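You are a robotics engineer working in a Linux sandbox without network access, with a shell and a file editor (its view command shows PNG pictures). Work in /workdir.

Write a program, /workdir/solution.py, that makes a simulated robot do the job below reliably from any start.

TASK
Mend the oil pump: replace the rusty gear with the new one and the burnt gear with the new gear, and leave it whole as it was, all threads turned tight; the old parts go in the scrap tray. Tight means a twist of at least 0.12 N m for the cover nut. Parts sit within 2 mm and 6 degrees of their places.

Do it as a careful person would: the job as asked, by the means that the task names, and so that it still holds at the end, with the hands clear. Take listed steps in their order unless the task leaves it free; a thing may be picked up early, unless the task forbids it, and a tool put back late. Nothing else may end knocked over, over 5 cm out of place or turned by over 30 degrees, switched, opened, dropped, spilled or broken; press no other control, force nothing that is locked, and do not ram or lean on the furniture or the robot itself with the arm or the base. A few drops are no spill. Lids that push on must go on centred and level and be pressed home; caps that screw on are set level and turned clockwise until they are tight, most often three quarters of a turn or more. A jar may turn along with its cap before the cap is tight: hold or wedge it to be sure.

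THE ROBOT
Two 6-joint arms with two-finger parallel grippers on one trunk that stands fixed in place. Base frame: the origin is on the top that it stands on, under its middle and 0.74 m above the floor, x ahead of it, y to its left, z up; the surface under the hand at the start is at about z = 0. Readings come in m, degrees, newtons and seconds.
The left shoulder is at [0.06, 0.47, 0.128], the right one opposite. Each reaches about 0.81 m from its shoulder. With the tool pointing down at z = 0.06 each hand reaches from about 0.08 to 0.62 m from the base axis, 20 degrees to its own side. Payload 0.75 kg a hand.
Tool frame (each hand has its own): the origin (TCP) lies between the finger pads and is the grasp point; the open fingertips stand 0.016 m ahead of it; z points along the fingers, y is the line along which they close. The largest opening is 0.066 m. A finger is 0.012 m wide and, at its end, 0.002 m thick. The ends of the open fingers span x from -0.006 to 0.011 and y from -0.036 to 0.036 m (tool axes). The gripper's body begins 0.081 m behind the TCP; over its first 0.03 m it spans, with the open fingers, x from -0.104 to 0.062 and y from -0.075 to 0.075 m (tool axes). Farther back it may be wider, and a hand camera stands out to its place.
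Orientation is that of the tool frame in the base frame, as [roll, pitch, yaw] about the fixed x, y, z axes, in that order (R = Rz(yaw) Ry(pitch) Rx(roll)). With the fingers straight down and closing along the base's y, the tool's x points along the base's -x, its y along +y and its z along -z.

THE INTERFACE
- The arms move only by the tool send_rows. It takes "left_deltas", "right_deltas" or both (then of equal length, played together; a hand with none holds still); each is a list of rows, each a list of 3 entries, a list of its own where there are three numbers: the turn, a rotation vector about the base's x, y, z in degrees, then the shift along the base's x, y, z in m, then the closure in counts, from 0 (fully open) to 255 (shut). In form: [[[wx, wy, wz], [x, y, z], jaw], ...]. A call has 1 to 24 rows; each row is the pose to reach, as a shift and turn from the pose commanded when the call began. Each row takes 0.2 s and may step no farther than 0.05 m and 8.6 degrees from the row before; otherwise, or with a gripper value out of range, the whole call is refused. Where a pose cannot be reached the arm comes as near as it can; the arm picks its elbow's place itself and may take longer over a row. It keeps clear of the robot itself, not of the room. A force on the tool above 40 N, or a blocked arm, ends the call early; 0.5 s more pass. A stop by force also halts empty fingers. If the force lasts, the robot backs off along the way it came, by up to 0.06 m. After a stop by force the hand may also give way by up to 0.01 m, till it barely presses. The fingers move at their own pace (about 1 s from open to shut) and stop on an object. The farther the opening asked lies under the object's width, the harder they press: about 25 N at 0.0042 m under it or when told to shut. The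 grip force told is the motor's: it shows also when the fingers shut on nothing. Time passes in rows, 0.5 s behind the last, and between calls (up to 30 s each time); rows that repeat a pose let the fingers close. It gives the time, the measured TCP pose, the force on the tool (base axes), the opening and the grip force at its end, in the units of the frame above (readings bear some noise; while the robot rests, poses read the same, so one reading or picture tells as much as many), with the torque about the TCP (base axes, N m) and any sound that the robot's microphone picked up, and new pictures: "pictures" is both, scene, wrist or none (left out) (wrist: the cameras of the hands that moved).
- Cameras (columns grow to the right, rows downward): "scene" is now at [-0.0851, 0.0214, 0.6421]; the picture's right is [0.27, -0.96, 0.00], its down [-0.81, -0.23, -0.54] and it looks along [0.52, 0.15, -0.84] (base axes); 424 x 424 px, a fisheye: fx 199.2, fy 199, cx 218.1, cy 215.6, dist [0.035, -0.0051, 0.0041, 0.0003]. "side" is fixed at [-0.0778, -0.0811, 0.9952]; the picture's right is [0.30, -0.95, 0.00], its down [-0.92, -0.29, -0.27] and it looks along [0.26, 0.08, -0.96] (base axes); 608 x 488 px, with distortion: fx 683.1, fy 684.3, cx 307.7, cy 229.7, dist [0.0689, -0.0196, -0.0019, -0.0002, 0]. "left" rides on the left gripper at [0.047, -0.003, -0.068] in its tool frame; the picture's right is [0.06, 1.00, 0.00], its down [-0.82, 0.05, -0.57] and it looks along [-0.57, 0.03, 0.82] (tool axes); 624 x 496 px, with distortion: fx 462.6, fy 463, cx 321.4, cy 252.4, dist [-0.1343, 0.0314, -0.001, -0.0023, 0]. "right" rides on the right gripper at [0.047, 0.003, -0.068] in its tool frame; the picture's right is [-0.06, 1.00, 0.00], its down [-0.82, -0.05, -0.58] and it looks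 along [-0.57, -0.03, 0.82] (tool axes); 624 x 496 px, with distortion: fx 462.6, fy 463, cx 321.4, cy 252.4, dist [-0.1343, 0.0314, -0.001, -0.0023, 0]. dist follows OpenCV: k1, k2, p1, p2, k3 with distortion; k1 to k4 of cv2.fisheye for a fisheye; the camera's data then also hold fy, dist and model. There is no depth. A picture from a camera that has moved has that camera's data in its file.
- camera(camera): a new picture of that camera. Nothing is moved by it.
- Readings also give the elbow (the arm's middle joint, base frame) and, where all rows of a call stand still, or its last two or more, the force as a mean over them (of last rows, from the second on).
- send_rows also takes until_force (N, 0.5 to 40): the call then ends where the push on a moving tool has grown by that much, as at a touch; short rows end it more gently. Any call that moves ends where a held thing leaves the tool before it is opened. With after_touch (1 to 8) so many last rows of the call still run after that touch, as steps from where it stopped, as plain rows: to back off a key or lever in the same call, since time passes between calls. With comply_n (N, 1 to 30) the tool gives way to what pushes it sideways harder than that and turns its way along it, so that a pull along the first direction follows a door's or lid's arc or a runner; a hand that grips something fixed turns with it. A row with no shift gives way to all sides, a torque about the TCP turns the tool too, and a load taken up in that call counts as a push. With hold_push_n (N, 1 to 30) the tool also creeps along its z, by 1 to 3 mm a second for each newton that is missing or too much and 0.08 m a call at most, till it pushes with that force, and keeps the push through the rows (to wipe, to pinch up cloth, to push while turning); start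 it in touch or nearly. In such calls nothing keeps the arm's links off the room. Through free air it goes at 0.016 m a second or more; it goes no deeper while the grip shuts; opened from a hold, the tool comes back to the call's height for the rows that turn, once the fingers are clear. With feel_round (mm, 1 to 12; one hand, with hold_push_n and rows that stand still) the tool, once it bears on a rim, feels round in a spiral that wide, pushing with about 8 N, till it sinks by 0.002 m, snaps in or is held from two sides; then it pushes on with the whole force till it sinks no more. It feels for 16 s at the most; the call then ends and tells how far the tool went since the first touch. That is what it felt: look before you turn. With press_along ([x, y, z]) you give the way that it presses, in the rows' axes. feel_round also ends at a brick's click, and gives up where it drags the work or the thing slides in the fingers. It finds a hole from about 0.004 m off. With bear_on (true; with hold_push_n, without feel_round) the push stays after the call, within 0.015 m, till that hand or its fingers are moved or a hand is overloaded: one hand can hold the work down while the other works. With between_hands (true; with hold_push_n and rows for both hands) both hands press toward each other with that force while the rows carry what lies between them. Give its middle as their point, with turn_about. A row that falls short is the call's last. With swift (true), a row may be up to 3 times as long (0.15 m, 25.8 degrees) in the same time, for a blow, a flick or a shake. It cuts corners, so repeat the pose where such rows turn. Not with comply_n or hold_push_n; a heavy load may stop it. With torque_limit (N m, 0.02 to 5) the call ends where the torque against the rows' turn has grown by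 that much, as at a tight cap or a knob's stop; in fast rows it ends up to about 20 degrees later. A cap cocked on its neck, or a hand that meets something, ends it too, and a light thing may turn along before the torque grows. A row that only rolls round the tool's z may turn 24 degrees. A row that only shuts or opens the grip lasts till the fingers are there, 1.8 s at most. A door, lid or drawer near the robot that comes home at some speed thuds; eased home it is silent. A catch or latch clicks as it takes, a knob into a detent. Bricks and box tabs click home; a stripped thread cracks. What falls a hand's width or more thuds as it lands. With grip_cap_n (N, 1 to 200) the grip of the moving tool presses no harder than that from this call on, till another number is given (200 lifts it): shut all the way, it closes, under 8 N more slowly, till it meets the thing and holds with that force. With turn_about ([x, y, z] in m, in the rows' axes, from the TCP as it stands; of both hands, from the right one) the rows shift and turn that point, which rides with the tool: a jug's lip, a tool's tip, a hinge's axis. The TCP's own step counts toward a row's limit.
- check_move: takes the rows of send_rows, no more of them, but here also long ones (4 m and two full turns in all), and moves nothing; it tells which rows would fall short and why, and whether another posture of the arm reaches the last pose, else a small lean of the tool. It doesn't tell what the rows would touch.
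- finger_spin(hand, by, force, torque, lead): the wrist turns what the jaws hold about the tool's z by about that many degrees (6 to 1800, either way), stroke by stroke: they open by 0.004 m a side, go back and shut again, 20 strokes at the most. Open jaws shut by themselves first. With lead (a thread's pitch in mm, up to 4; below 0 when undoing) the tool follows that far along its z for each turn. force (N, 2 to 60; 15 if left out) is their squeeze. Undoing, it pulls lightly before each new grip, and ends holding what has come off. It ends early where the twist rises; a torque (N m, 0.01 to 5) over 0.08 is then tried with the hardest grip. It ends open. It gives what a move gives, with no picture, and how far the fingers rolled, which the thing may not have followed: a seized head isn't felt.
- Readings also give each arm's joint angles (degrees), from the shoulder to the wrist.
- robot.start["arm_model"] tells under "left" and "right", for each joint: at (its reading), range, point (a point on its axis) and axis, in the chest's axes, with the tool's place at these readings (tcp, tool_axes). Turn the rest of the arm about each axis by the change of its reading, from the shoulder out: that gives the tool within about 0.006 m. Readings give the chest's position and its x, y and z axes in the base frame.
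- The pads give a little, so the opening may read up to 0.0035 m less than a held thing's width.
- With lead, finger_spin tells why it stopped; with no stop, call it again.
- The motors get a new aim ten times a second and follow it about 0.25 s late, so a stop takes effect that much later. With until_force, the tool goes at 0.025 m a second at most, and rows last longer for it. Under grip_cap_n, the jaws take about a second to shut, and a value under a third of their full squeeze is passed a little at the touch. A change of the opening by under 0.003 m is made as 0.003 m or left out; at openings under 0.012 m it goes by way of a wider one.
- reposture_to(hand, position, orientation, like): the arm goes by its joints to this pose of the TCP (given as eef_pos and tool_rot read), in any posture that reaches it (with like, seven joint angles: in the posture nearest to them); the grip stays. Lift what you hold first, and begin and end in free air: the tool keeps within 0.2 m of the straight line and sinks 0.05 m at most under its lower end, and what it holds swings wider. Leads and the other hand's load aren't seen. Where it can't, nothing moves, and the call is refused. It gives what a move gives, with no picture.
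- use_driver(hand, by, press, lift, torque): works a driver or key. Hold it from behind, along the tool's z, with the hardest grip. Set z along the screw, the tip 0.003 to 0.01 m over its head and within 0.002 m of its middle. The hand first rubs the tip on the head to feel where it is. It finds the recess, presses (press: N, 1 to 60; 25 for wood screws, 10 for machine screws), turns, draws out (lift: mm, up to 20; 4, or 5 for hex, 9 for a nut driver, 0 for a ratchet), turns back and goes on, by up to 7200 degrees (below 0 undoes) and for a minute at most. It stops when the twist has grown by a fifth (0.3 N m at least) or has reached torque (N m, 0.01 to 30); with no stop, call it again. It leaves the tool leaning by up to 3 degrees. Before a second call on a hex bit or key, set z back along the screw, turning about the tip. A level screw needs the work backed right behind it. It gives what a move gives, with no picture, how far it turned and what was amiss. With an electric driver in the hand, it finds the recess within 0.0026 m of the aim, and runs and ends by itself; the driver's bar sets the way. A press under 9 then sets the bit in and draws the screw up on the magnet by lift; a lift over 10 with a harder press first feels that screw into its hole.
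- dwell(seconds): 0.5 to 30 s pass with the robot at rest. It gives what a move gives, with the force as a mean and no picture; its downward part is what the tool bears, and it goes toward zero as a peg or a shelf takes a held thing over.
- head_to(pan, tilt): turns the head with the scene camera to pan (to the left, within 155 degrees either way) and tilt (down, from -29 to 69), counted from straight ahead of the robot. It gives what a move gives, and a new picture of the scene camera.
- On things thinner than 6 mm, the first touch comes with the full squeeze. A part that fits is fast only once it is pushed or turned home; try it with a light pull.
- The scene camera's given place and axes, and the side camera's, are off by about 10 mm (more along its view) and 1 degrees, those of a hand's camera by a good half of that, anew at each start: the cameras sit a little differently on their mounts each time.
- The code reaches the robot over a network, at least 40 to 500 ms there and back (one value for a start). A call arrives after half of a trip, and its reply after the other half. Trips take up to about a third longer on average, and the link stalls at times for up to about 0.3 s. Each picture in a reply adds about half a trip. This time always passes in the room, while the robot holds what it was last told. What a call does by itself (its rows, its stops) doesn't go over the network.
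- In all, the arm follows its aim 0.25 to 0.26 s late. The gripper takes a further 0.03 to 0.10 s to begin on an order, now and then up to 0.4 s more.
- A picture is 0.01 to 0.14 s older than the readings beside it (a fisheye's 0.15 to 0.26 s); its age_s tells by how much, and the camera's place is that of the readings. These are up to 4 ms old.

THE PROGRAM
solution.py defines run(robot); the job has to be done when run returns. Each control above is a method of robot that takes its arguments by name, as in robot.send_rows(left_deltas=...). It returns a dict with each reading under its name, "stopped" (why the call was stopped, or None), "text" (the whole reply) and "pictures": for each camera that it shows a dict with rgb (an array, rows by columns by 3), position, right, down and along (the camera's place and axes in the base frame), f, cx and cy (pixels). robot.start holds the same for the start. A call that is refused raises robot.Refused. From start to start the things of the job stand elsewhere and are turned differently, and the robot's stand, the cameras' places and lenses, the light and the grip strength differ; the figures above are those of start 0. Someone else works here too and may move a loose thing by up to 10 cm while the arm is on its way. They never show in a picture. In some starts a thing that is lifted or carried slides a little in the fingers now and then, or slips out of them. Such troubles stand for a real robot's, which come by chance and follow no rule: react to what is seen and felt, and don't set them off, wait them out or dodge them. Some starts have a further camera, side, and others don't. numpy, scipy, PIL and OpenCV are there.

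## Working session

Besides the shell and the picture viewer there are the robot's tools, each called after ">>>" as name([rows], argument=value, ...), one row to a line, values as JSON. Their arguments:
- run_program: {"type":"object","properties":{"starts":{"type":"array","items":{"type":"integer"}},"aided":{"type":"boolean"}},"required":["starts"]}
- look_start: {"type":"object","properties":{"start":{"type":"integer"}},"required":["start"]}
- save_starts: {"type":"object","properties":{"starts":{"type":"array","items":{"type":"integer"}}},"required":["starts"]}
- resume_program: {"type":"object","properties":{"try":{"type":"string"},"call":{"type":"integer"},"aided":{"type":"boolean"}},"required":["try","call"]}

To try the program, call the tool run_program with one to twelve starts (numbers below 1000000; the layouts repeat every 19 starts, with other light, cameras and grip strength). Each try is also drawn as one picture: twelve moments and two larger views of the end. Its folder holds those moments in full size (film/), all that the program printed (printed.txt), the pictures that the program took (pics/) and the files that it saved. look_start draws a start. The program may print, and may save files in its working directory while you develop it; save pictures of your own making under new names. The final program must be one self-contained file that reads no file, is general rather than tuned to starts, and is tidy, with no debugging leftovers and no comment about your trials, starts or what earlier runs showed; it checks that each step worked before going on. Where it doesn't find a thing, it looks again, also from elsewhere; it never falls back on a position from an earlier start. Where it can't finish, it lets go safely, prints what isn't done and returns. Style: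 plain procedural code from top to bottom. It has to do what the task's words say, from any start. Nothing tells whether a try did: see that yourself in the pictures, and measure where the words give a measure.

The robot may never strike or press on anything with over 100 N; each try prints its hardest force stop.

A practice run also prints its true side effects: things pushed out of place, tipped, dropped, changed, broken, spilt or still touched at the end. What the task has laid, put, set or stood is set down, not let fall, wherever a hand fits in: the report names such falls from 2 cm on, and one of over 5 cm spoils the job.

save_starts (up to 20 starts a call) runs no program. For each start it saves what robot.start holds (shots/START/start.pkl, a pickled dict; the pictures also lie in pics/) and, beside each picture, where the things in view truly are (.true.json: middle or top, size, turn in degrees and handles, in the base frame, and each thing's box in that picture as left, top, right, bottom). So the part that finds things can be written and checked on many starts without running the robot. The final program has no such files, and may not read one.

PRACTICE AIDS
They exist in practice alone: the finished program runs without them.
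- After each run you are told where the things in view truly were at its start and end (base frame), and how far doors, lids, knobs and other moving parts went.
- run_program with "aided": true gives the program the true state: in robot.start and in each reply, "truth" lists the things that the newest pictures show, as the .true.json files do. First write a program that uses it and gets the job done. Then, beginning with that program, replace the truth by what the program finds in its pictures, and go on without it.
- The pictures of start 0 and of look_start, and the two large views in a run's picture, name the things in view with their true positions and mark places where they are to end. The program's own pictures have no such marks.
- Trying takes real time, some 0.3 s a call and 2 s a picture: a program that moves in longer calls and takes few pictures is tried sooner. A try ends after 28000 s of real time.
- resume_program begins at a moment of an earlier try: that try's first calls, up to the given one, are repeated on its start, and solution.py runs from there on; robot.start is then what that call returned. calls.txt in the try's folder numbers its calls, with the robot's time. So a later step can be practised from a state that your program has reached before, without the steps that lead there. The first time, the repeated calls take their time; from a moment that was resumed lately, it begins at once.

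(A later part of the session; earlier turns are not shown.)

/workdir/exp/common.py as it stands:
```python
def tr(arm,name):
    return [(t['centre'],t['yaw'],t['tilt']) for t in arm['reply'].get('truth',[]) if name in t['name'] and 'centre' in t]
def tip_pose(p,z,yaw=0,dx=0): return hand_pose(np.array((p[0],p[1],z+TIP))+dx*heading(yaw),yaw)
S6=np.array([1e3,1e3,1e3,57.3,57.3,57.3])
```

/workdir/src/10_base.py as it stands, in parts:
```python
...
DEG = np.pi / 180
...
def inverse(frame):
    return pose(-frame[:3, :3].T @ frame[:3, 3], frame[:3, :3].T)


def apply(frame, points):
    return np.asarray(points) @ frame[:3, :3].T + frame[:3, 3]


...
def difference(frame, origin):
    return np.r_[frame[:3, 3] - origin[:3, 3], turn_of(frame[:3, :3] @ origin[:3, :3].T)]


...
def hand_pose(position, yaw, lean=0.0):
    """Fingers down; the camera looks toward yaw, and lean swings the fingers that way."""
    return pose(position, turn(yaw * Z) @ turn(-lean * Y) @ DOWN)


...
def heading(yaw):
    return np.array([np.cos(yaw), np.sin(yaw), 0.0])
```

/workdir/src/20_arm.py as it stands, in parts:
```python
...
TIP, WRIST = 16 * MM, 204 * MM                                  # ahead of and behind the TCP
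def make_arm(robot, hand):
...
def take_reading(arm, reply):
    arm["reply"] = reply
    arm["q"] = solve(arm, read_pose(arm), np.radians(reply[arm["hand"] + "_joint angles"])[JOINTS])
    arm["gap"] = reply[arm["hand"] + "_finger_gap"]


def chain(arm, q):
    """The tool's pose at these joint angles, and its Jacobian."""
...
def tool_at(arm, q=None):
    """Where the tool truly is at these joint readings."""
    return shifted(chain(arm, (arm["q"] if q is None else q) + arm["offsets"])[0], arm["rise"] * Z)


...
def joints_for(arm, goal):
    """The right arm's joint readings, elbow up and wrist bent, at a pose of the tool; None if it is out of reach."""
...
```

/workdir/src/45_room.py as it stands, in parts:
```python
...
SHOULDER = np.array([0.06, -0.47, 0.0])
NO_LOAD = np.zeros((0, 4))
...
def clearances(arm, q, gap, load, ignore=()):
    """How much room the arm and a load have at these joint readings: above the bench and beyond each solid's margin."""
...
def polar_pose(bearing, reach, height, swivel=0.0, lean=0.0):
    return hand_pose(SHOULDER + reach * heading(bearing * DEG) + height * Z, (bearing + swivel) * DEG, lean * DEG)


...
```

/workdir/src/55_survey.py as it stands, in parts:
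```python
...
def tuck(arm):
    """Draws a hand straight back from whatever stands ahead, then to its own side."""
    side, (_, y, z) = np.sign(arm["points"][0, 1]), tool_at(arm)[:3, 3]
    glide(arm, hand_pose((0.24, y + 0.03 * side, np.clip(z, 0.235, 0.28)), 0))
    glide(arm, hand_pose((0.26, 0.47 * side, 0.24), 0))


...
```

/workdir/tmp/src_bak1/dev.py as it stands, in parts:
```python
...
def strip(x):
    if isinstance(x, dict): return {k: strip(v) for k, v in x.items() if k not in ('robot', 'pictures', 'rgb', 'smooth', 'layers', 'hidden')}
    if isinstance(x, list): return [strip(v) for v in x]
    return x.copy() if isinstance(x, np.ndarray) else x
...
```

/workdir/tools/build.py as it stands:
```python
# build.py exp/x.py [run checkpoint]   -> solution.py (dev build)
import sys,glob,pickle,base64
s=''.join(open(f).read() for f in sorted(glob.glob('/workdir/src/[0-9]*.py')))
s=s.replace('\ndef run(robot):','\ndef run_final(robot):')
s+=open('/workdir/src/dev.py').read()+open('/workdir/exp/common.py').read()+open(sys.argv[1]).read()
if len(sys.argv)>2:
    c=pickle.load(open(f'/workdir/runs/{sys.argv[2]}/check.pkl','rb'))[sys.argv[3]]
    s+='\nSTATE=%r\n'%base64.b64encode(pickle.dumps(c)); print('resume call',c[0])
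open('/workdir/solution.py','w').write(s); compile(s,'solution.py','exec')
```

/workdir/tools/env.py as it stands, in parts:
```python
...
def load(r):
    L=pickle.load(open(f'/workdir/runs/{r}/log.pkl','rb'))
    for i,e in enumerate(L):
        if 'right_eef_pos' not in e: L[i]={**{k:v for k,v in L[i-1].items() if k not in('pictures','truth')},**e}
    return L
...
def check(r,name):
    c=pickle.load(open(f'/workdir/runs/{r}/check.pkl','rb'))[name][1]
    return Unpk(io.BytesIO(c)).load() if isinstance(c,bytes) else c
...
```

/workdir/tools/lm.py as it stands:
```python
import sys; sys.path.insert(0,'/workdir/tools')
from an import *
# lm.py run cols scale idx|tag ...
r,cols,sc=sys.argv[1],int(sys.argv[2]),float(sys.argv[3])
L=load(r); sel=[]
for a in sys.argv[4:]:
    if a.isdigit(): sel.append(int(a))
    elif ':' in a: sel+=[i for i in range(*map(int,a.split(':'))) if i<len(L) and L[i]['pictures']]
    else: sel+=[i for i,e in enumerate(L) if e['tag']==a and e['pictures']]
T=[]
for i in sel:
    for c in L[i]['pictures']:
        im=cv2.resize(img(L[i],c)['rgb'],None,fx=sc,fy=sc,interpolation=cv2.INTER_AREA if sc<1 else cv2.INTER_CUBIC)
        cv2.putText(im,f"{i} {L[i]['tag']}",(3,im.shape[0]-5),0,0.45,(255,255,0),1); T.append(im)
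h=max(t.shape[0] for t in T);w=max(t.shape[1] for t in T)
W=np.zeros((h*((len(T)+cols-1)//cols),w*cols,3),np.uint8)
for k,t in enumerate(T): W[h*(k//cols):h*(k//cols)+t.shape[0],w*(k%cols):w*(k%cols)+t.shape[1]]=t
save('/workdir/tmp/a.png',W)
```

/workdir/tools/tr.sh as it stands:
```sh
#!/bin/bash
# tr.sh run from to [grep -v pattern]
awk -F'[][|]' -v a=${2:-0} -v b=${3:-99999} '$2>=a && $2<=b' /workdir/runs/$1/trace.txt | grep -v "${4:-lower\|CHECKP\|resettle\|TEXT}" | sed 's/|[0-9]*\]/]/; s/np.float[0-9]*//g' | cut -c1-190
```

```bash
cd /workdir && tools/tr.sh 020_start8 470 600 'CHECKP' | head -60; cat > tmp/d.py <<'E'
exec(open('/workdir/tools/env.py').read())
L=load('020_start8'); job=check('020_start8','s5'); arm=job['arm']
for i in range(495,562):
    e=L[i]; take_reading(arm,e); t=tool_at(arm)
    rows=e['args'].get('right_deltas')
    keep=[l for l in e['text'].split('\n') if not l.startswith(('left','right_','chest','head','t:','right joints'))]
    print(i,len(rows or []),np.array(rows[-1][1])*1e3 if rows else '',np.array(rows[-1][0]) if rows else '','tip',(apply(t,TIP*Z)*1e3).round(0),'q',np.degrees(arm['q']).round(1),'gap %.0f'%(arm['gap']*1e3),e['right_ft_force'],' / '.join(keep)[:150])
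E
python3 tmp/d.py
```

```text
[482] tray check 840 742 0 1256
[485] lower 7.003 [-0.52 -0.87 -9.18] [-0.6, 1.8, 0.7]
[486] lower 4.003 [-0.38 0.01 -3.57] [-0.2, -0.6, -0.6]
[487] lower 1.003 [ 0.4 0.15 -0.92] [0.5, 1.1, 0.7]
[488] lower -1.997 [ 0.96 -0.74 0.48] [-0.5, -2.1, 2.4]
[489] lower -4.997 [ 0.14 -2.35 0.57] [1.5, 1.4, 5.2]
[490] lower -7.997 [-0.38 -2.95 0.61] [0.0, -0.1, 8.4]
[491] in tray -0.694
[493] tray None [0. 0.] 0
[495] tray [202.32 159.75] [94.43 63.6 ] 1
[495] filled 2673.000
[495] === STEP 8 fit_gear t 836.200
[500] standing 0.997 319
[500] AUDIT located new gear 2 at [ 84.47 -340.47 26. ] err [ 0.6 -0.3 0. ] tilt 0/0
[504] hover new gear 2 0.980 146 [ 0.12 0.05 0.28 -0.01 -0.01 -0. ]
[520] TROUBLE None
[520] TEXT
[527] standing 0.957 292
[527] AUDIT located new gear 2 at [ 84.14 -340.44 26. ] err [ 0.9 -0.3 0. ] tilt 0/0
[530] hover new gear 2 0.992 125 [ 0.62 0.06 0.46 0.01 -0.02 -0.01]
[546] TROUBLE None
[546] TEXT
[555] TROUBLE stopped in row 8 (right hand): the force on the tool passed its limit at 62 N (the readings are from after the stop); the commanded pose is now the measured one
[555] TEXT stops so far: 1, the hardest at 62 N / stopped in row 8 (right hand): the force on the tool passed its limit at 62 N (the readings are from after the stop); the commanded pose is 
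[558] TROUBLE stopped in row 2 (right hand): the force on the tool passed its limit at 48 N (the readings are from after the stop); the commanded pose is now the measured one
[558] TEXT stops so far: 2, the hardest at 62 N / stopped in row 2 (right hand): the force on the tool passed its limit at 48 N (the readings are from after the stop); the commanded pose is 
[561] TROUBLE stopped in row 2 (right hand): the force on the tool passed its limit at 64 N (the readings are from after the stop); the commanded pose is now the measured one
[561] TEXT stops so far: 3, the hardest at 64 N / stopped in row 2 (right hand): the force on the tool passed its limit at 64 N (the readings are from after the stop); the commanded pose is 
495 1 [0. 0. 0.] [0. 0. 0.] tip [169.  20. 184.] q [77.4 22.9 63.9 -1.3 87.2  0.7] gap 28 [-0.2, 0.1, -3.2] 
496 4 [-0.11  0.99 -6.04] [-0.45  0.31  0.02] tip [168.  20. 185.] q [77.4 22.9 63.8 -1.1 87.2  0.8] gap 66 [0.0, 0.1, -0.6] 
497 13 [ -79.04 -344.52  -98.21] [-22.21   4.58   1.85] tip [  91. -330.   97.] q [ 77.6 -27.8 139.8  -1.4  82.9  -0.9] gap 66 [1.4, 5.2, 0.0] 
498 1 [0. 0. 0.] [0. 0. 0.] tip [  91. -331.   98.] q [ 77.6 -27.9 139.8  -1.4  83.1  -0.9] gap 66 [0.6, 3.9, -0.1] 
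499 16 [  1.07 -11.23  -3.96] [ -0.55   0.53 -70.04] tip [  90. -340.   95.] q [ 57.9 -34.1 144.7  10.6  81.3  45.9] gap 66 [1.8, 2.3, 0.8] 
500 1 [0. 0. 0.] [0. 0. 0.] tip [  90. -340.   95.] q [ 57.8 -34.1 144.8  10.7  81.3  46. ] gap 66 [0.6, 2.9, 1.0] 
501 4 [0.11 0.1  0.26] [-0.39  0.3   0.24] tip [  90. -340.   94.] q [ 57.9 -34.1 144.8  10.7  81.3  46. ] gap 28 [-0.3, -1.1, 0.3] 
502 24 [ -6.66   1.6  -15.93] [13.97 -6.28 98.18] tip [  84. -338.   79.] q [ 79.3 -39.6 149.3  -1.   73.2 -27.5] gap 28 [0.9, 3.0, 2.6] 
503 2 [-0.6   0.27 -1.29] [ 0.49 -0.82  8.27] tip [  83. -338.   78.] q [ 80.9 -40.3 149.9  -1.8  72.3 -33.9] gap 28 [1.0, 4.1, 1.8] 
504 1 [0. 0. 0.] [0. 0. 0.] tip [  83. -338.   78.] q [ 81.1 -40.4 150.   -1.9  72.3 -33.8] gap 28 [0.7, 2.9, 2.7] 
505 1 [ -0.1   -0.48 -25.28] [-1.42  0.89  0.55] tip [  83. -337.   71.] q [ 81.  -39.5 150.9  -1.9  70.6 -34.1] gap 28 [0.4, 0.1, 3.6] right hand out of reach, approached as far as the arm can: row 1 (row 1: the arm would meet the robot's body; short by 0.017 m and 1.0 degrees)
506 1 [  1.36  -1.3  -14.33] [-0.03  0.27  0.3 ] tip [  83. -338.   71.] q [ 81.  -39.5 151.   -1.9  70.6 -34.1] gap 28 [0.0, -0.1, 3.6] right hand out of reach, approached as far as the arm can: row 1 (row 1: the arm would meet the robot's body; short by 0.015 m and 0.0 degrees)
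507 1 [  1.23  -2.2  -13.74] [-0.03  0.26  0.27] tip [  83. -337.   70.] q [ 81.  -39.3 151.   -1.9  70.3 -34.3] gap 28 [-0.4, 0.0, 3.6] right hand out of reach, approached as far as the arm can: row 1 (row 1: the arm would meet the robot's body; short by 0.015 m and 0.0 degrees)
508 1 [  0.66  -3.63 -12.75] [-0.02  0.25  0.05] tip [  83. -337.   70.] q [ 81.  -39.3 151.   -1.9  70.3 -34.3] gap 28 [-1.0, 1.6, 1.2] right hand out of reach, approached as far as the arm can: row 1 (row 1: the arm would meet the robot's body; short by 0.014 m and 0.0 degrees)
509 1 [  0.39  -4.37 -12.06] [-0.02  0.24  0.03] tip [  83. -337.   70.] q [ 81.  -39.3 151.1  -1.9  70.3 -34.3] gap 28 [0.7, 1.3, 1.4] right hand out of reach, approached as far as the arm can: row 1 (row 1: the arm would meet the robot's body; short by 0.013 m and 0.0 degrees)
510 1 [  0.12  -4.94 -11.33] [-0.02  0.22  0.01] tip [  83. -338.   70.] q [ 80.9 -39.4 151.1  -1.9  70.3 -34.4] gap 28 [-0.1, 0.0, 1.9] right hand out of reach, approached as far as the arm can: row 1 (row 1: the arm would meet the robot's body; short by 0.012 m and 0.0 degrees)
511 1 [ -0.16  -5.49 -10.66] [-0.01  0.21 -0.01] tip [  83. -338.   70.] q [ 80.8 -39.3 151.1  -1.9  70.4 -34.5] gap 28 [0.5, -0.2, 0.7] right hand out of reach, approached as far as the arm can: row 1 (row 1: the arm would meet the robot's body; short by 0.011 m and 0.0 degrees)
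512 2 [ -2.75 -13.73 -22.83] [ 0.1   0.11 -0.03] tip [  83. -338.   70.] q [ 80.9 -39.3 151.1  -1.8  70.4 -34.4] gap 28 [0.8, 0.6, 2.4] right hand out of reach, approached as far as the arm can: row 1 (row 1: the arm would meet the robot's body; short by 0.013 m and 0.0 degrees)
513 1 [ -3.96 -16.95 -18.5 ] [ 0.09  0.06 -0.05] tip [  83. -338.   70.] q [ 80.9 -39.4 151.1  -1.8  70.4 -34.4] gap 28 [0.8, 1.6, 1.4] right hand out of reach, approached as far as the arm can: row 1 (row 1: the arm would meet the robot's body; short by 0.026 m and 0.0 degrees)
514 1 [ -5.1  -19.3  -13.71] [ 0.08  0.01 -0.06] tip [  83. -338.   70.] q [ 80.9 -39.4 151.2  -1.9  70.4 -34.4] gap 28 [-0.4, 0.7, 1.4] right hand out of reach, approached as far as the arm can: row 1 (row 1: the arm would meet the robot's body; short by 0.023 m and 0.0 degrees)
515 1 [ -6.02 -20.68  -8.62] [ 0.06 -0.05 -0.06] tip [  83. -338.   69.] q [ 80.8 -39.4 151.2  -1.9  70.3 -34.5] gap 28 [0.3, 0.4, 1.3] right hand out of reach, approached as far as the arm can: row 1 (row 1: the arm would meet the robot's body; short by 0.023 m and 0.0 degrees)
516 1 [ -6.69 -21.23  -3.35] [ 0.04 -0.1  -0.05] tip [  83. -338.   69.] q [ 80.8 -39.4 151.2  -1.9  70.3 -34.5] gap 28 [0.4, 0.3, 0.3] right hand out of reach, approached as far as the arm can: row 1 (row 1: the arm would meet the robot's body; short by 0.023 m and 0.0 degrees)
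517 1 [ -7.07 -20.92   1.93] [ 0.01 -0.15 -0.03] tip [  83. -338.   69.] q [ 80.8 -39.4 151.2  -1.9  70.3 -34.4] gap 28 [0.7, -0.1, 0.7] right hand out of reach, approached as far as the arm can: row 1 (row 1: the arm would meet the robot's body; short by 0.022 m and 0.0 degrees)
518 1 [ -7.09 -19.66   7.01] [-0.01 -0.19  0.01] tip [  83. -339.   69.] q [ 80.9 -39.3 151.2  -1.9  70.3 -34.4] gap 28 [0.2, 1.2, 0.2] right hand out of reach, approached as far as the arm can: row 1 (row 1: the arm would meet the robot's body; short by 0.021 m and 0.0 degrees)
519 4 [ 1.49  4.79 -1.19] [ 0.84 -0.19  0.27] tip [  84. -335.   67.] q [ 80.8 -38.6 151.2  -1.9  69.2 -35.1] gap 0 [-1.1, -0.7, 1.9] 
520 4 [0.66 1.62 0.21] [ 0.43 -0.18  0.56] tip [  85. -334.   67.] q [ 80.9 -38.7 151.3  -2.2  68.9 -35.4] gap 28 [1.5, 0.0, 0.4] 
521 1 [0.08 0.93 0.03] [ 0.34 -0.03  0.68] tip [  85. -333.   67.] q [ 80.6 -38.7 151.3  -2.2  68.6 -36.2] gap 28 [-0.8, 0.4, 1.0] 
522 4 [ 0.28  0.87 -0.  ] [ 0.23 -0.09  0.59] tip [  87. -332.   68.] q [ 80.2 -38.7 151.3  -2.1  68.1 -37.5] gap 36 [-1.4, 0.1, 1.7] 
523 4 [ 0.58  1.63 -0.02] [ 0.44 -0.2   0.76] tip [  88. -330.   67.] q [ 79.9 -38.6 151.3  -2.2  67.5 -38.2] gap 66 [1.6, 2.6, 0.2] 
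524 6 [ -1.88  -2.4  -13.51] [-17.38   1.04 -39.81] tip [  83. -339.   53.] q [ 76.7 -21.8 145.8   0.7  74.1  -3.1] gap 66 [-1.0, -2.8, -2.1] 
525 1 [0. 0. 0.] [0. 0. 0.] tip [  83. -339.   53.] q [ 76.6 -21.7 145.7   0.8  74.2  -3. ] gap 66 [-0.3, -1.3, -2.2] 
526 16 [ 8.78 24.62  1.82] [ -3.63 -15.02 -76.26] tip [  91. -315.   55.] q [ 70.5 -20.9 144.    5.2  70.6  66.9] gap 66 [-1.0, -2.5, -0.3] 
527 1 [0. 0. 0.] [0. 0. 0.] tip [  91. -314.   55.] q [ 70.5 -20.9 143.9   5.2  70.6  66.9] gap 66 [-1.5, -3.9, 0.3] 
528 4 [-0.53 -1.17 -0.37] [-0.34  0.16  0.18] tip [  91. -314.   55.] q [ 70.4 -20.8 143.9   5.2  70.5  67. ] gap 28 [-1.4, -2.8, 0.3] 
529 17 [2.67 4.01 6.2 ] [ 14.36   4.64 118.56] tip [  97. -304.   63.] q [ 77.6 -30.9 147.8  -1.4  63.7 -41.3] gap 28 [1.5, 4.9, 1.4] 
530 1 [0. 0. 0.] [0. 0. 0.] tip [  97. -305.   63.] q [ 77.6 -30.9 147.9  -1.4  63.7 -41.4] gap 28 [1.2, 3.6, 0.9] 
531 2 [-17.12 -28.18  -2.72] [-1.25  0.86 -3.59] tip [  82. -330.   62.] q [ 80.3 -37.2 151.7  -0.8  66.8 -36. ] gap 28 [0.7, 4.3, -0.3] 
532 1 [-4.46 -7.96 -0.55] [-0.61  0.25 -0.37] tip [  81. -331.   62.] q [ 80.3 -37.4 151.8  -0.7  66.9 -36. ] gap 28 [0.8, 3.4, -0.5] right hand out of reach, approached as far as the arm can: row 1 (row 1: the arm would meet the robot's body; short by 0.009 m and 1.0 degrees)
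533 1 [-5.14 -8.8  -0.26] [-0.97  0.5  -0.18] tip [  81. -331.   62.] q [ 80.4 -37.4 151.9  -0.7  66.9 -36. ] gap 28 [1.9, 4.1, -0.8] right hand out of reach, approached as far as the arm can: row 1 (row 1: the arm would meet the robot's body; short by 0.01 m and 1.0 degrees)
534 1 [ -6.76 -11.19   0.85] [-1.75  0.98 -0.18] tip [  81. -332.   62.] q [ 80.3 -37.6 151.9  -0.7  67.  -36.1] gap 28 [1.6, 4.1, -0.2] right hand out of reach, approached as far as the arm can: row 1 (row 1: the arm would meet the robot's body; short by 0.012 m and 2.0 degrees)
535 1 [-5.78 -9.37  0.98] [-1.33  0.74 -0.19] tip [  81. -332.   62.] q [ 80.3 -37.7 152.   -0.7  67.  -36.1] gap 28 [1.0, 4.7, 0.4] right hand out of reach, approached as far as the arm can: row 1 (row 1: the arm would meet the robot's body; short by 0.012 m and 2.0 degrees)
536 1 [-4.7  -7.35  0.54] [-0.81  0.44 -0.19] tip [  81. -332.   62.] q [ 80.3 -37.7 152.   -0.7  67.  -36. ] gap 28 [1.2, 3.3, -0.6] right hand out of reach, approached as far as the arm can: row 1 (row 1: the arm would meet the robot's body; short by 0.009 m and 1.0 degrees)
537 1 [-4.65 -6.96  0.68] [-0.77  0.43 -0.18] tip [  81. -333.   61.] q [ 80.4 -37.6 152.   -0.6  67.1 -36. ] gap 28 [1.6, 4.1, -0.7] right hand out of reach, approached as far as the arm can: row 1 (row 1: the arm would meet the robot's body; short by 0.009 m and 1.0 degrees)
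538 1 [-10.71 -17.21   5.2 ] [-0.61  0.19 -0.15] tip [  81. -333.   61.] q [ 80.4 -37.7 152.1  -0.6  67.1 -36. ] gap 28 [1.0, 3.0, 0.7] right hand out of reach, approached as far as the arm can: row 1 (row 1: the arm would meet the robot's body; short by 0.021 m and 1.0 degrees)
539 1 [-10.77 -16.1    7.95] [-0.51  0.26 -0.15] tip [  81. -333.   61.] q [ 80.4 -37.7 152.1  -0.6  67.1 -36. ] gap 28 [1.4, 3.7, -0.4] right hand out of reach, approached as far as the arm can: row 1 (row 1: the arm would meet the robot's body; short by 0.021 m and 1.0 degrees)
540 1 [-10.73 -14.73  10.68] [-0.44  0.36 -0.16] tip [  81. -333.   61.] q [ 80.4 -37.7 152.1  -0.6  67.1 -36. ] gap 28 [1.3, 3.8, -0.5] right hand out of reach, approached as far as the arm can: row 1 (row 1: the arm would meet the robot's body; short by 0.02 m and 1.0 degrees)
541 1 [-10.41 -13.15  13.26] [-0.39  0.44 -0.2 ] tip [  81. -333.   61.] q [ 80.3 -37.8 152.1  -0.6  67.1 -36.1] gap 28 [0.3, 3.1, -0.1] right hand out of reach, approached as far as the arm can: row 1 (row 1: the arm would meet the robot's body; short by 0.022 m and 1.0 degrees)
542 1 [ -9.9  -11.58  15.77] [-0.34  0.52 -0.27] tip [  81. -333.   61.] q [ 80.3 -37.7 152.1  -0.6  67.2 -36.1] gap 28 [1.0, 2.0, 0.0] right hand out of reach, approached as far as the arm can: row 1 (row 1: the arm would meet the robot's body; short by 0.023 m and 1.0 degrees)
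543 1 [-9.11 -9.61 17.73] [-0.17  0.52 -0.33] tip [  81. -333.   61.] q [ 80.3 -37.7 152.1  -0.6  67.2 -36.1] gap 28 [1.2, 2.5, -0.3] right hand out of reach, approached as far as the arm can: row 1 (row 1: the arm would meet the robot's body; short by 0.022 m and 1.0 degrees)
544 1 [-8.25 -7.34 19.7 ] [-0.12  0.59 -0.41] tip [  80. -334.   61.] q [ 80.5 -37.9 152.2  -0.7  67.5 -35.9] gap 28 [1.3, 2.9, -2.4] right hand out of reach, approached as far as the arm can: row 1 (row 1: the arm would meet the robot's body; short by 0.021 m and 1.0 degrees)
545 4 [ 2.99  1.87 -4.63] [ 0.57 -0.67  0.18] tip [  82. -331.   59.] q [ 80.5 -37.4 152.4  -1.   66.  -35.7] gap 0 [-0.6, -0.3, 2.4] 
546 4 [0.71 2.31 1.84] [ 0.74 -0.2   0.08] tip [  82. -331.   59.] q [ 81.  -37.6 152.5  -1.4  65.8 -35. ] gap 28 [0.9, 1.2, -0.2] 
547 1 [ 0.83 -0.26 -0.24] [ 0.24 -0.02  0.01] tip [  83. -330.   59.] q [ 80.8 -37.6 152.5  -1.3  65.7 -35.8] gap 28 [-0.1, 2.7, 0.6] 
548 4 [-0.31  0.72 -0.16] [0.17 0.04 0.57] tip [  83. -329.   60.] q [ 80.8 -37.9 152.5  -1.4  65.4 -35.8] gap 36 [0.1, 3.4, 2.3] 
549 4 [ 0.71  1.27 -1.1 ] [ 0.55 -0.33 -0.  ] tip [  83. -326.   59.] q [ 80.8 -37.8 152.6  -1.3  64.5 -35.8] gap 66 [0.4, 0.2, 2.4] 
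550 6 [ 0.11  6.02 -0.12] [-21.91  -0.13 -35.68] tip [  81. -330.   54.] q [ 78.4 -16.7 142.3   0.6  76.2  -4. ] gap 66 [0.2, -3.8, -1.8] 
551 1 [0. 0. 0.] [0. 0. 0.] tip [  81. -330.   54.] q [ 78.5 -16.6 142.2   0.6  76.3  -3.9] gap 66 [-0.4, -3.9, -0.7] 
552 16 [-42.56  39.66 -33.63] [-13.61 -25.25 -74.19] tip [  37. -295.   25.] q [ 85.4  -2.5 137.1   9.3  71.7  78.4] gap 65 [-0.8, -5.2, 6.3] 
553 1 [0. 0. 0.] [0. 0. 0.] tip [  36. -294.   24.] q [ 85.5  -2.4 137.1   9.4  71.5  78.6] gap 66 [-1.4, -4.2, 3.7] 
554 4 [3.67 1.45 0.28] [ 0.07 -0.29  0.06] tip [  38. -292.   24.] q [ 85.3  -2.4 137.    9.2  71.4  78.3] gap 66 [-2.9, -3.1, 3.0] 
555 13 [  5.71   7.85 -57.56] [23.28  9.05 86.72] tip [  40. -273.   13.] q [ 91.   -6.1 140.3   4.   60.   51.6] gap 66 [0.5, -4.3, 5.9] stops so far: 1, the hardest at 62 N / stopped in row 8 (right hand): the force on the tool passed its limit at 62 N (the readings are from after the 
556 1 [0. 0. 0.] [0. 0. 0.] tip [  40. -273.   13.] q [ 90.9  -6.1 140.2   4.1  60.1  51.6] gap 66 [1.2, -2.2, 2.4] stops so far: 1, the hardest at 62 N
557 4 [-0.03  0.14 -0.02] [-0.07  0.02 -0.12] tip [  39. -273.   13.] q [ 91.   -5.9 140.    4.1  60.4  51.9] gap 66 [0.6, -3.8, 4.6] stops so far: 1, the hardest at 62 N
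558 2 [ 11.73  12.17 -23.92] [ 0.61 -0.06 -1.07] tip [  40. -266.   11.] q [ 90.3  -5.7 139.9   4.7  58.7  49.1] gap 66 [1.7, -0.7, 7.2] stops so far: 2, the hardest at 62 N / stopped in row 2 (right hand): the force on the tool passed its limit at 48 N (the readings are from after the 
559 1 [0. 0. 0.] [0. 0. 0.] tip [  40. -266.   12.] q [ 90.4  -5.7 139.9   4.7  58.8  49.2] gap 66 [0.3, -1.8, 3.2] stops so far: 2, the hardest at 62 N
560 4 [ 0.06  0.02 -0.1 ] [-0.02  0.07  0.02] tip [  40. -266.   12.] q [ 90.4  -5.7 139.9   4.6  58.8  49.2] gap 66 [0.9, 0.6, 1.8] stops so far: 2, the hardest at 62 N
561 2 [ 11.46  12.54 -23.82] [ 0.92 -0.19 -0.88] tip [  41. -256.   10.] q [ 89.6  -5.3 139.5   5.2  56.9  46.8] gap 66 [0.7, 1.2, 0.1] stops so far: 3, the hardest at 64 N / stopped in row 2 (right hand): the force on the tool passed its limit at 64 N (the readings are from after the 
```

```bash
cd /workdir && tools/tr.sh 020_start12 380 470 | head -40; echo ......; tools/tr.sh 020_start12 1100 1200 'CHECKP\|resettle'| head -50; echo; grep -c "out of reach" runs/020_start*/calls.txt; python3 - <<'E'
import pickle,collections
for r in ['019_start2','020_start0','020_start6','020_start12']:
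    L=pickle.load(open(f'/workdir/runs/{r}/log.pkl','rb'))
    for i,e in enumerate(L):
        keep=[l for l in e.get('text','').split('\n') if not l.startswith(('left','right_','chest','head','t:','right joints','stops so far')) and l.strip()]
        if keep and i>0: print(r,i,' / '.join(keep)[:230])
E
```

```text
[380] tray [145.41 174.35] [95.36 62.62] 1
[380] filled 1395.000
[380] === STEP 6 fit_gear t 582.700
[385] standing 0.237 71
[385] lying [178. 39.75 13.5 ] 0.829 [(4184, 39), (4027, 128), (4003, 39)]
[391] lying [179. 37.5 11.25] 0.839 [(8879, 39), (8474, 128), (8205, 39)]
[391] AUDIT located new gear 1 at [ 226.41 -317.41 23.89] err [-0.6 -0.7 -0.9] tilt 37/39
[394] hover new gear 1 0.872
[408] gripped new gear 1 tip [ 219.44 -316.23 33.28] yaw -1.3 tilt 0.4 gap 11.0 32.300 F [1.4, 0.6, 2.5] Mz 0.010 None
[418] set down new gear 1 [ 207. -213. 0.] tilt 0.000 lean -37.139 height 2.191
[425] standing 1.000 297
[425] AUDIT located new gear 1 at [ 207.23 -214.06 26. ] err [-0.2 -0. 0. ] tilt 0/0
[428] hover new gear 1 1.000 153 [-0.1 -0.21 0.56 0. -0.01 0.06]
[437] gripped new gear 1 tip [ 208.04 -211.75 36.88] yaw 66.2 tilt 0.2 gap 11.0 32.000 F [2.0, 2.7, 1.8] Mz -0.030 None
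[439] hold new gear 1 0.988 79 [ 0.45 -0.22 0.3 0.21 0.5 0.05]
[439] AUDIT held new gear 1 at [ 203.73 -219.31 53.66] err [ 0.2 0.2 -0.7] tilt 1/0
[440] TROUBLE stopped in row 1 (right hand): the held thing left the tool; the commanded pose is now the measured one
[452] standing 0.171 51
[452] lying [337. 83.25 16.88] 0.910 [(4529, 90), (3842, 90), (3798, 39)]
[458] lying [338. 86.25 20.25] 0.897 [(8891, 90), (7534, 90), (6837, 128)]
[458] AUDIT located new gear 1 at [ 239.84 -233.3 21.44] err [-0.9 0.1 -0.4] tilt 86/87
[462] hover new gear 1 0.872
......
[1100] gripped nut 3 tip [ 176.93 -145.46 4.67] yaw 81.0 tilt 0.4 gap 13.1 32.100 F [0.4, 1.6, 3.2] Mz -0.020 None
[1101] strokes nut 3 0 120 0.143
[1104] hold nut 3 0.817 49 [-0.76 -0.06 0.67 0.23 -0.69 -0.05]
[1104] AUDIT held nut 3 at [276.11 -24.57 94.35] err [ 0.2 -0.6 0.7] tilt 0/1
[1121] AUDIT on stud nut 3 at [272.88 -18.97 70.68] err [-3.6 5.8 1.3] tilt 0/2
[1123] pull 4.181
[1124] pull 7.381
[1127] hold nut 3 0.241 14 [ 0.02 0.79 -0.21 -0.97 0.3 -3.61]
[1127] AUDIT held nut 3 at [274. -20.08 93.67] err [-3.7 5.9 1.3] tilt 1/1
[1142] AUDIT on stud nut 3 at [272.18 -20.5 70.37] err [-3.8 6.3 1.6] tilt 0/2
[1144] pull 4.869
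[1145] pull 9.377
[1148] hold nut 3 0.228 13 [ 0.22 0.47 -0.03 -0.12 -0.36 -1.5 ]
[1148] AUDIT held nut 3 at [272.48 -20.31 97.66] err [-3.2 6.1 1.3] tilt 1/1
[1166] AUDIT on stud nut 3 at [272.17 -21.95 70.37] err [-3.8 6.8 1.6] tilt 0/1
[1168] pull 2.769
[1169] pull 4.565
[1170] strokes nut 3 300 120 0.158
[1185] TROUBLE None
[1185] TEXT
[1188] strokes nut 3 300 120 0.158

runs/020_start0/calls.txt:0
runs/020_start12/calls.txt:0
runs/020_start6/calls.txt:0
runs/020_start8/calls.txt:0
020_start12 440 stopped in row 1 (right hand): the held thing left the tool; the commanded pose is now the measured one
```

```bash
cd /workdir && tools/tr.sh 020_start6 540 620 | head -30; cat runs/020_start12/printed.txt | tail -30; ls runs/020_start12
```

```text
[540] gripped cover tip [ -61.9 -120.53 11.73] yaw 118.9 tilt 0.1 gap 21.5 28.000 F [-1.0, 2.1, -0.1] Mz -0.040 None
[542] hold cover 0.898 44 [ 0.29 0.11 0.17 0.16 -0.25 0.12]
[542] AUDIT held cover at [ -55.62 -120.77 41.6 ] err [ 0.7 -1.1 0.4] tilt 0/0
[545] hold cover 0.857 42 [ 0.12 -0. -0.09 0.04 -0.05 -0. ]
[545] AUDIT held cover at [137.76 -68.89 101.33] err [-0.1 0.1 0.7] tilt 0/0
[567] inserted cover -0.378
[569] === STEP 10 fit_nut t 807.300
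[575] standing 0.962 175
[575] AUDIT located nut 1 at [ 19.88 -95.9 6.5 ] err [ 0.5 -0.7 0.5] tilt 0/0
[575] TROUBLE None
[583] standing 0.897 165
[583] AUDIT located nut 1 at [ 20.02 -95.62 6.5 ] err [ 0.3 -1. 0.5] tilt 0/0
[588] hover nut 1 0.933 83 [-0.22 -0.95 -0.53 -0. 0.01 0.42]
[598] gripped nut 1 tip [ 20.13 -96.35 5.12] yaw -100.4 tilt 0.2 gap 13.2 28.500 F [0.2, -4.3, 0.8] Mz -0.030 None
[599] strokes nut 1 300 120 0.899
[603] hold nut 1 0.683 41 [-0.72 0.07 0.49 -0.84 -1.98 -0.45]
[603] AUDIT held nut 1 at [ 98.91 -23.96 93.18] err [ 0.2 -0.4 1.8] tilt 2/1
Trouble: the arm met something on its way.
[440|440] TROUBLE stopped in row 1 (right hand): the held thing left the tool; the commanded pose is now the measured one
[440|440] TEXT stopped in row 1 (right hand): the held thing left the tool; the commanded pose is now the measured one
Trouble: the fingers are not on nut 3.
[1185|1185] TROUBLE None
[1185|1185] TEXT
Trouble: the fingers are not on nut 3.
[1209|1209] TROUBLE None
[1209|1209] TEXT
Trouble: the fingers are not on nut 3.
[1230|1230] TROUBLE None
[1230|1230] TEXT
Trouble: the fingers are not on nut 3.
[1243|1243] TROUBLE None
[1243|1243] TEXT
Trouble: the fingers are not on nut 3.
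[1261|1261] TROUBLE None
[1261|1261] TEXT
Traceback (most recent call last):
  File "solution.py", line 1886, in run
    try: main(robot)
         ~~~~^^^^^^^
  File "solution.py", line 1916, in main
    persist(job, *step)
    ~~~~~~~^^^^^^^^^^^^
  File "solution.py", line 1795, in persist
    raise Stuck("five attempts failed")
<run_path>.Stuck: five attempts failed
calls.txt
check.pkl
film
film.png
log.pkl
pics
printed.txt
solution.py
trace.txt
```

```bash
cd /workdir && python3 tools/lm.py 020_start12 3 0.7 1100:1190 && cat > tmp/d.py <<'E'
exec(open('/workdir/tools/env.py').read())
L=load('020_start12'); job=check('020_start12','s12'); arm=job['arm']
for i in range(1100,1126):
    e=L[i]; take_reading(arm,e); t=tool_at(arm)
    T=[apply(inverse(t),apply(job['fix'],x['centre']))*1e3 for x in e.get('truth',[]) if x['name']=='cover nut' and 'centre' in x]
    T=min(T,key=np.linalg.norm) if T else None
    print(i,e['t'],len(e['args'].get('right_deltas') or []),'tip',(apply(t,TIP*Z)*1e3).round(1),'gap %.1f'%(arm['gap']*1e3),e['right_grip_force'],e['right_ft_force'],T)
E
python3 tmp/d.py
```

```text
1100 1492.3 4 tip [ 176.9 -145.5    4.7] gap 13.1 32.1 [0.4, 1.6, 3.2] [ 0.69  0.72 13.66]
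1101 1493.1 1 tip [ 176.8 -147.8   33.6] gap 13.1 32.5 [-0.7, -0.9, -3.7] [ 0.38  0.64 14.55]
1102 1494.7 3 tip [ 176.6 -150.6  102.5] gap 13.1 32.2 [-0.8, -0.5, -4.2] [ 0.48  0.48 14.46]
1103 1496.7 7 tip [275.6 -24.9  93.4] gap 13.1 32.1 [-3.3, -7.5, -1.7] [ 1.49  0.03 14.37]
1104 1497.6 1 tip [276.  -24.5  93.7] gap 13.1 31.6 [-4.2, -7.0, -0.7] [ 0.8   0.1  14.67]
1105 1498.5 1 tip [274.3 -16.5  85.4] gap 13.1 31.9 [-0.1, 0.7, 2.6] [ 0.58  0.29 14.4 ]
1106 1499.4 1 tip [272.5 -18.1  82.3] gap 13.1 31.9 [3.1, 6.6, 1.7] [ 0.85  0.68 14.29]
1107 1500.2 1 tip [271.2 -20.2  79.3] gap 13.1 31.7 [5.1, 8.6, -0.7] [ 0.9   0.4  14.28]
1108 1501.1 1 tip [271.2 -21.6  79.7] gap 13.1 32.2 [1.1, 2.7, -2.6] [ 0.57  0.19 13.68]
1109 1501.9 1 tip [271.9 -20.3  83.6] gap 13.1 32.2 [2.5, 7.1, -1.0] [ 0.95  0.05 14.58]
1110 1502.7 1 tip [273.8 -21.1  83.5] gap 13.1 32.1 [-1.4, -2.0, 1.3] [ 1.2   0.07 14.48]
1111 1503.6 1 tip [274.2 -20.6  82.3] gap 13.1 31.5 [-0.9, -4.2, 0.4] [ 0.59  0.17 14.29]
1112 1504.4 1 tip [273.5 -20.7  74.4] gap 13.1 31.8 [0.7, 1.7, 1.7] [ 0.35  0.4  14.39]
1113 1505.6 3 tip [271.5 -20.4  71.4] gap 13.1 32.1 [-1.2, -4.7, -0.4] [ 1.13 -0.34 14.4 ]
1114 1506.8 3 tip [271.7 -20.2  71.6] gap 13.1 32.0 [0.0, 0.0, -3.4] [ 1.18 -0.04 14.6 ]
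1115 1508.0 3 tip [272.  -18.6  72.7] gap 13.1 32.2 [1.9, 4.7, -2.8] [ 0.69  0.03 13.71]
1116 1509.4 3 tip [273.  -19.2  74.6] gap 13.1 32.6 [1.1, 2.9, -2.5] [ 1.06  0.21 14.6 ]
1117 1510.6 3 tip [271.1 -19.3  75. ] gap 13.1 32.3 [2.7, 4.0, -2.3] [ 0.87  0.27 14.  ]
1118 1511.8 3 tip [272.3 -19.8  75.3] gap 13.1 31.7 [0.3, 0.3, -2.9] [ 1.2   0.68 14.29]
1119 1512.6 1 tip [272.3 -19.9  75.5] gap 13.1 31.6 [-0.9, -1.0, -1.8] [ 1.12  0.63 14.49]
1120 1513.6 2 tip [271.8 -20.3  70. ] gap 12.4 31.9 [-4.4, -8.0, 1.1] [-6.99 -0.05 13.93]
1121 1514.6 2 tip [272.8 -18.9  70. ] gap 12.4 31.8 [-0.9, -3.0, 6.6] [-6.63  0.08 13.97]
1122 1516.4 6 tip [275.4 -18.8  69.9] gap 12.4 32.2 [0.1, 1.9, 10.3] [-6.91  0.47 13.78]
1123 1517.4 2 tip [276.  -20.3  74.1] gap 12.4 32.2 [-0.1, 0.4, -4.1] [-7.24 -0.01 13.78]
1124 1518.4 2 tip [276.5 -19.5  77.3] gap 12.4 32.3 [-0.3, -0.5, -3.9] [-6.75  0.19 14.  ]
1125 1519.2 1 tip [275.8 -20.6  90. ] gap 12.4 32.4 [-0.3, 1.4, -2.7] [-7.38  0.21 13.47]
```

View /workdir/tmp/a.png

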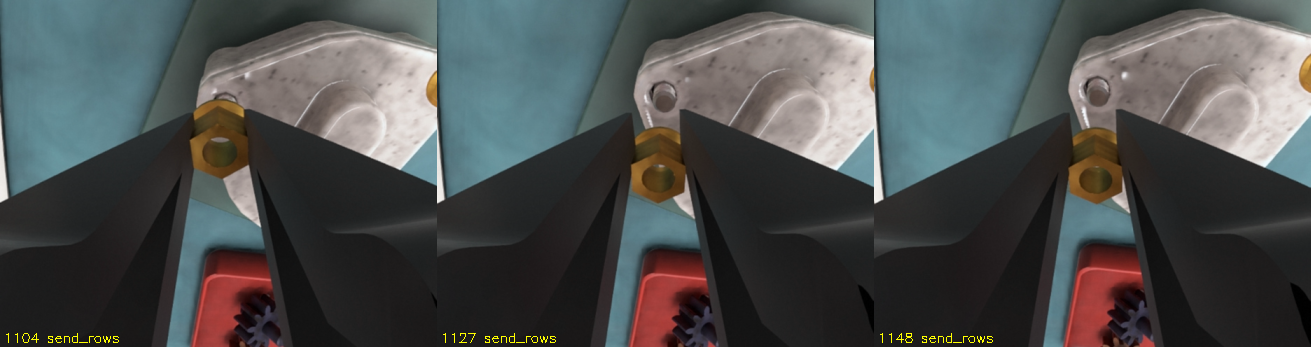

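```bash
cd /workdir
cat > exp/probe.py <<'E'
def main(robot):
    arm, left = make_arm(robot, "right"), make_arm(robot, "left")
    tuck(left); take_reading(arm, left["reply"]); tuck(arm)
    rng = np.random.default_rng(1); out = []
    origin = chain(arm, arm['aim'])[0]
    while len(out) < 900:
        if len(out) < 600:
            b = rng.uniform(-15, 115) * DEG; p = SHOULDER + rng.uniform(0.09, 0.24) * heading(b) + rng.uniform(0.015, 0.17) * Z
        else:
            p = np.r_[rng.uniform(-0.08, 0.16), rng.uniform(-0.22, 0.1), rng.uniform(0.015, 0.22)]; b = np.arctan2(*(p - SHOULDER)[1::-1])
        goal = hand_pose(p, b + rng.uniform(-165, 165) * DEG, rng.uniform(-40, 40) * DEG * (rng.random() < 0.7))
        q = joints_for(arm, goal)
        if q is None or clearances(arm, q, 0.028, NO_LOAD).min() < -0.004: continue
        if len(out) >= 600 and clearances(arm, q, 0.028, NO_LOAD)[1:4].min() > 0.05: continue
        via = [polar_pose(min(b / DEG, 70) if len(out) >= 600 else b / DEG, 0.3, 0.2)]
        qv = joints_for(arm, via[0]); half = qv.copy(); half[5] = q[5] / 2; full = qv.copy(); full[5] = q[5]
        rows = []
        for f in (via[0], tool_at(arm, half), tool_at(arm, full), goal):
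            c = difference(f, origin); rows.append([np.degrees(c[3:]).tolist(), c[:3].tolist(), 147])
        try: r = robot._r.check_move(right_deltas=rows)
        except robot.Refused as e: r = dict(text='REFUSED ' + str(e))
        if len(out) < 3: print({k: v for k, v in r.items() if k != 'pictures'})
        out.append((goal, q, r['text']))
    pickle.dump(out, open('probe.pkl', 'wb'))
E
python3 tools/build.py exp/probe.py
```

```text
(no output)
```

>>> run_program(starts=[8], aided=true)

```text
start 8: the program ran to its end; ended at 323 s after 904 calls; force stops 0; side effects: none; picture: runs/021_start8/film.png
truly, at the start (base frame, m): new gear middle [0.078, -0.342, 0.026], turned -149.0 degrees; new gear middle [0.16, -0.298, 0.026], turned 150.0 degrees; pump cover middle [0.186, -0.07, 0.061], turned -90.0 degrees; cover nut middle [0.15, -0.023, 0.063], turned -90.0 degrees; cover nut middle [0.15, -0.117, 0.063], turned -90.0 degrees; cover nut middle [0.222, -0.07, 0.063], turned -90.0 degrees; scrap tray top [0.198, 0.153, 0.004], turned -104.0 degrees; spanner middle [0.45, -0.47, 0.004], turned -30.0 degrees; gear rack middle [0.245, -0.29, 0.01], turned -90.0 degrees; leaflet middle [0.431, -0.17, 0.133], turned -97.0 degrees; scrap tray middle [0.198, 0.153, 0.014], turned -104.0 degrees
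truly, at the end (base frame, m): new gear middle [0.078, -0.342, 0.026], turned -149.0 degrees; new gear middle [0.16, -0.298, 0.026], turned 150.0 degrees; pump cover middle [0.186, -0.07, 0.061], turned -90.0 degrees; cover nut middle [0.15, -0.023, 0.063], turned -90.0 degrees; cover nut middle [0.15, -0.117, 0.063], turned -90.0 degrees; cover nut middle [0.222, -0.07, 0.063], turned -90.0 degrees; scrap tray top [0.198, 0.153, 0.004], turned -104.0 degrees; gear rack middle [0.245, -0.29, 0.01], turned -90.0 degrees; spanner middle [0.45, -0.47, 0.004], turned -30.0 degrees; leaflet middle [0.431, -0.17, 0.133], turned -97.0 degrees; scrap tray middle [0.198, 0.153, 0.014], turned -104.0 degrees
], 'yaw': -90.0, 'tilt': 0, 'foot_top_z': [0.056, 0.069]}, {'name': 'cover nut', 'centre': [0.222, -0.07, 0.063], 'size': [0.018, 0.018, 0.013], 'yaw': -90.0, 'tilt': 0, 'foot_top_z': [0.056, 0.069]}, {'name': 'scrap tray', 'top': [0.198, 0.153, 0.004], 'size': [0.156, 0.106], 'yaw': -104.0}, {'name': 'gear rack', 'centre': [0.245, -0.29, 0.01], 'size': [0.15, 0.06, 0.02], 'yaw': -90.0, 'tilt': 0, 'foot_top_z': [0.0, 0.02]}, {'name': 'spanner', 'centre': [0.45, -0.47, 0.004], 'size': [0.184, 0.032, 0.01], 'yaw': -30.0, 'tilt': 1, 'foot_top_z': [-0.002, 0.01], 'handles': [[0.45, -0.471, 0.004]]}, {'name': 'leaflet', 'centre': [0.431, -0.17, 0.133], 'size': [0.42, 0.193, 0.265], 'yaw': -97.0, 'tilt': 0, 'foot_top_z': [0.0, 0.265]}, {'name': 'scrap tray', 'centre': [0.198, 0.153, 0.014], 'size': [0.17, 0.12, 0.028], 'yaw': -104.0, 'tilt': 0, 'foot_top_z': [0.0, 0.028]}]}
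{'stopped': None, 'text': 'every row is in reach', 'every row is in reach': '', 'truth': [{'name': 'new gear', 'centre': [0.078, -0.342, 0.026], 'size': [0.042, 0.041, 0.052], 'yaw': -149.0, 'tilt': 0, 'foot_top_z': [0.0, 0.052]}, {'name': 'new gear', 'centre': [0.16, -0.298, 0.026], 'size': [0.042, 0.041, 0.052], 'yaw': 150.0, 'tilt': 0, 'foot_top_z': [0.0, 0.052]}, {'name': 'pump cover', 'centre': [0.186, -0.07, 0.061], 'size': [0.116, 0.094, 0.025], 'yaw': -90.0, 'tilt': 0, 'foot_top_z': [0.048, 0.073]}, {'name': 'cover nut', 'centre': [0.15, -0.023, 0.063], 'size': [0.018, 0.018, 0.013], 'yaw': -90.0, 'tilt': 0, 'foot_top_z': [0.056, 0.069]}, {'name': 'cover nut', 'centre': [0.15, -0.117, 0.063], 'size': [0.018, 0.018, 0.013], 'yaw': -90.0, 'tilt': 0, 'foot_top_z': [0.056, 0.069]}, {'name': 'cover nut', 'centre': [0.222, -0.07, 0.063], 'size': [0.018, 0.018, 0.013], 'yaw': -90.0, 'tilt': 0, 'foot_top_z': [0.056, 0.069]}, {'name': 'scrap tray', 'top': [0.198, 0.153, 0.004], 'size': [0.156, 0.106], 'yaw': -104.0}, {'name': 'gear rack', 'centre': [0.245, -0.29, 0.01], 'size': [0.15, 0.06, 0.02], 'yaw': -90.0, 'tilt': 0, 'foot_top_z': [0.0, 0.02]}, {'name': 'spanner', 'centre': [0.45, -0.47, 0.004], 'size': [0.184, 0.032, 0.01], 'yaw': -30.0, 'tilt': 1, 'foot_top_z': [-0.002, 0.01], 'handles': [[0.45, -0.471, 0.004]]}, {'name': 'leaflet', 'centre': [0.431, -0.17, 0.133], 'size': [0.42, 0.193, 0.265], 'yaw': -97.0, 'tilt': 0, 'foot_top_z': [0.0, 0.265]}, {'name': 'scrap tray', 'centre': [0.198, 0.153, 0.014], 'size': [0.17, 0.12, 0.028], 'yaw': -104.0, 'tilt': 0, 'foot_top_z': [0.0, 0.028]}]}
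```

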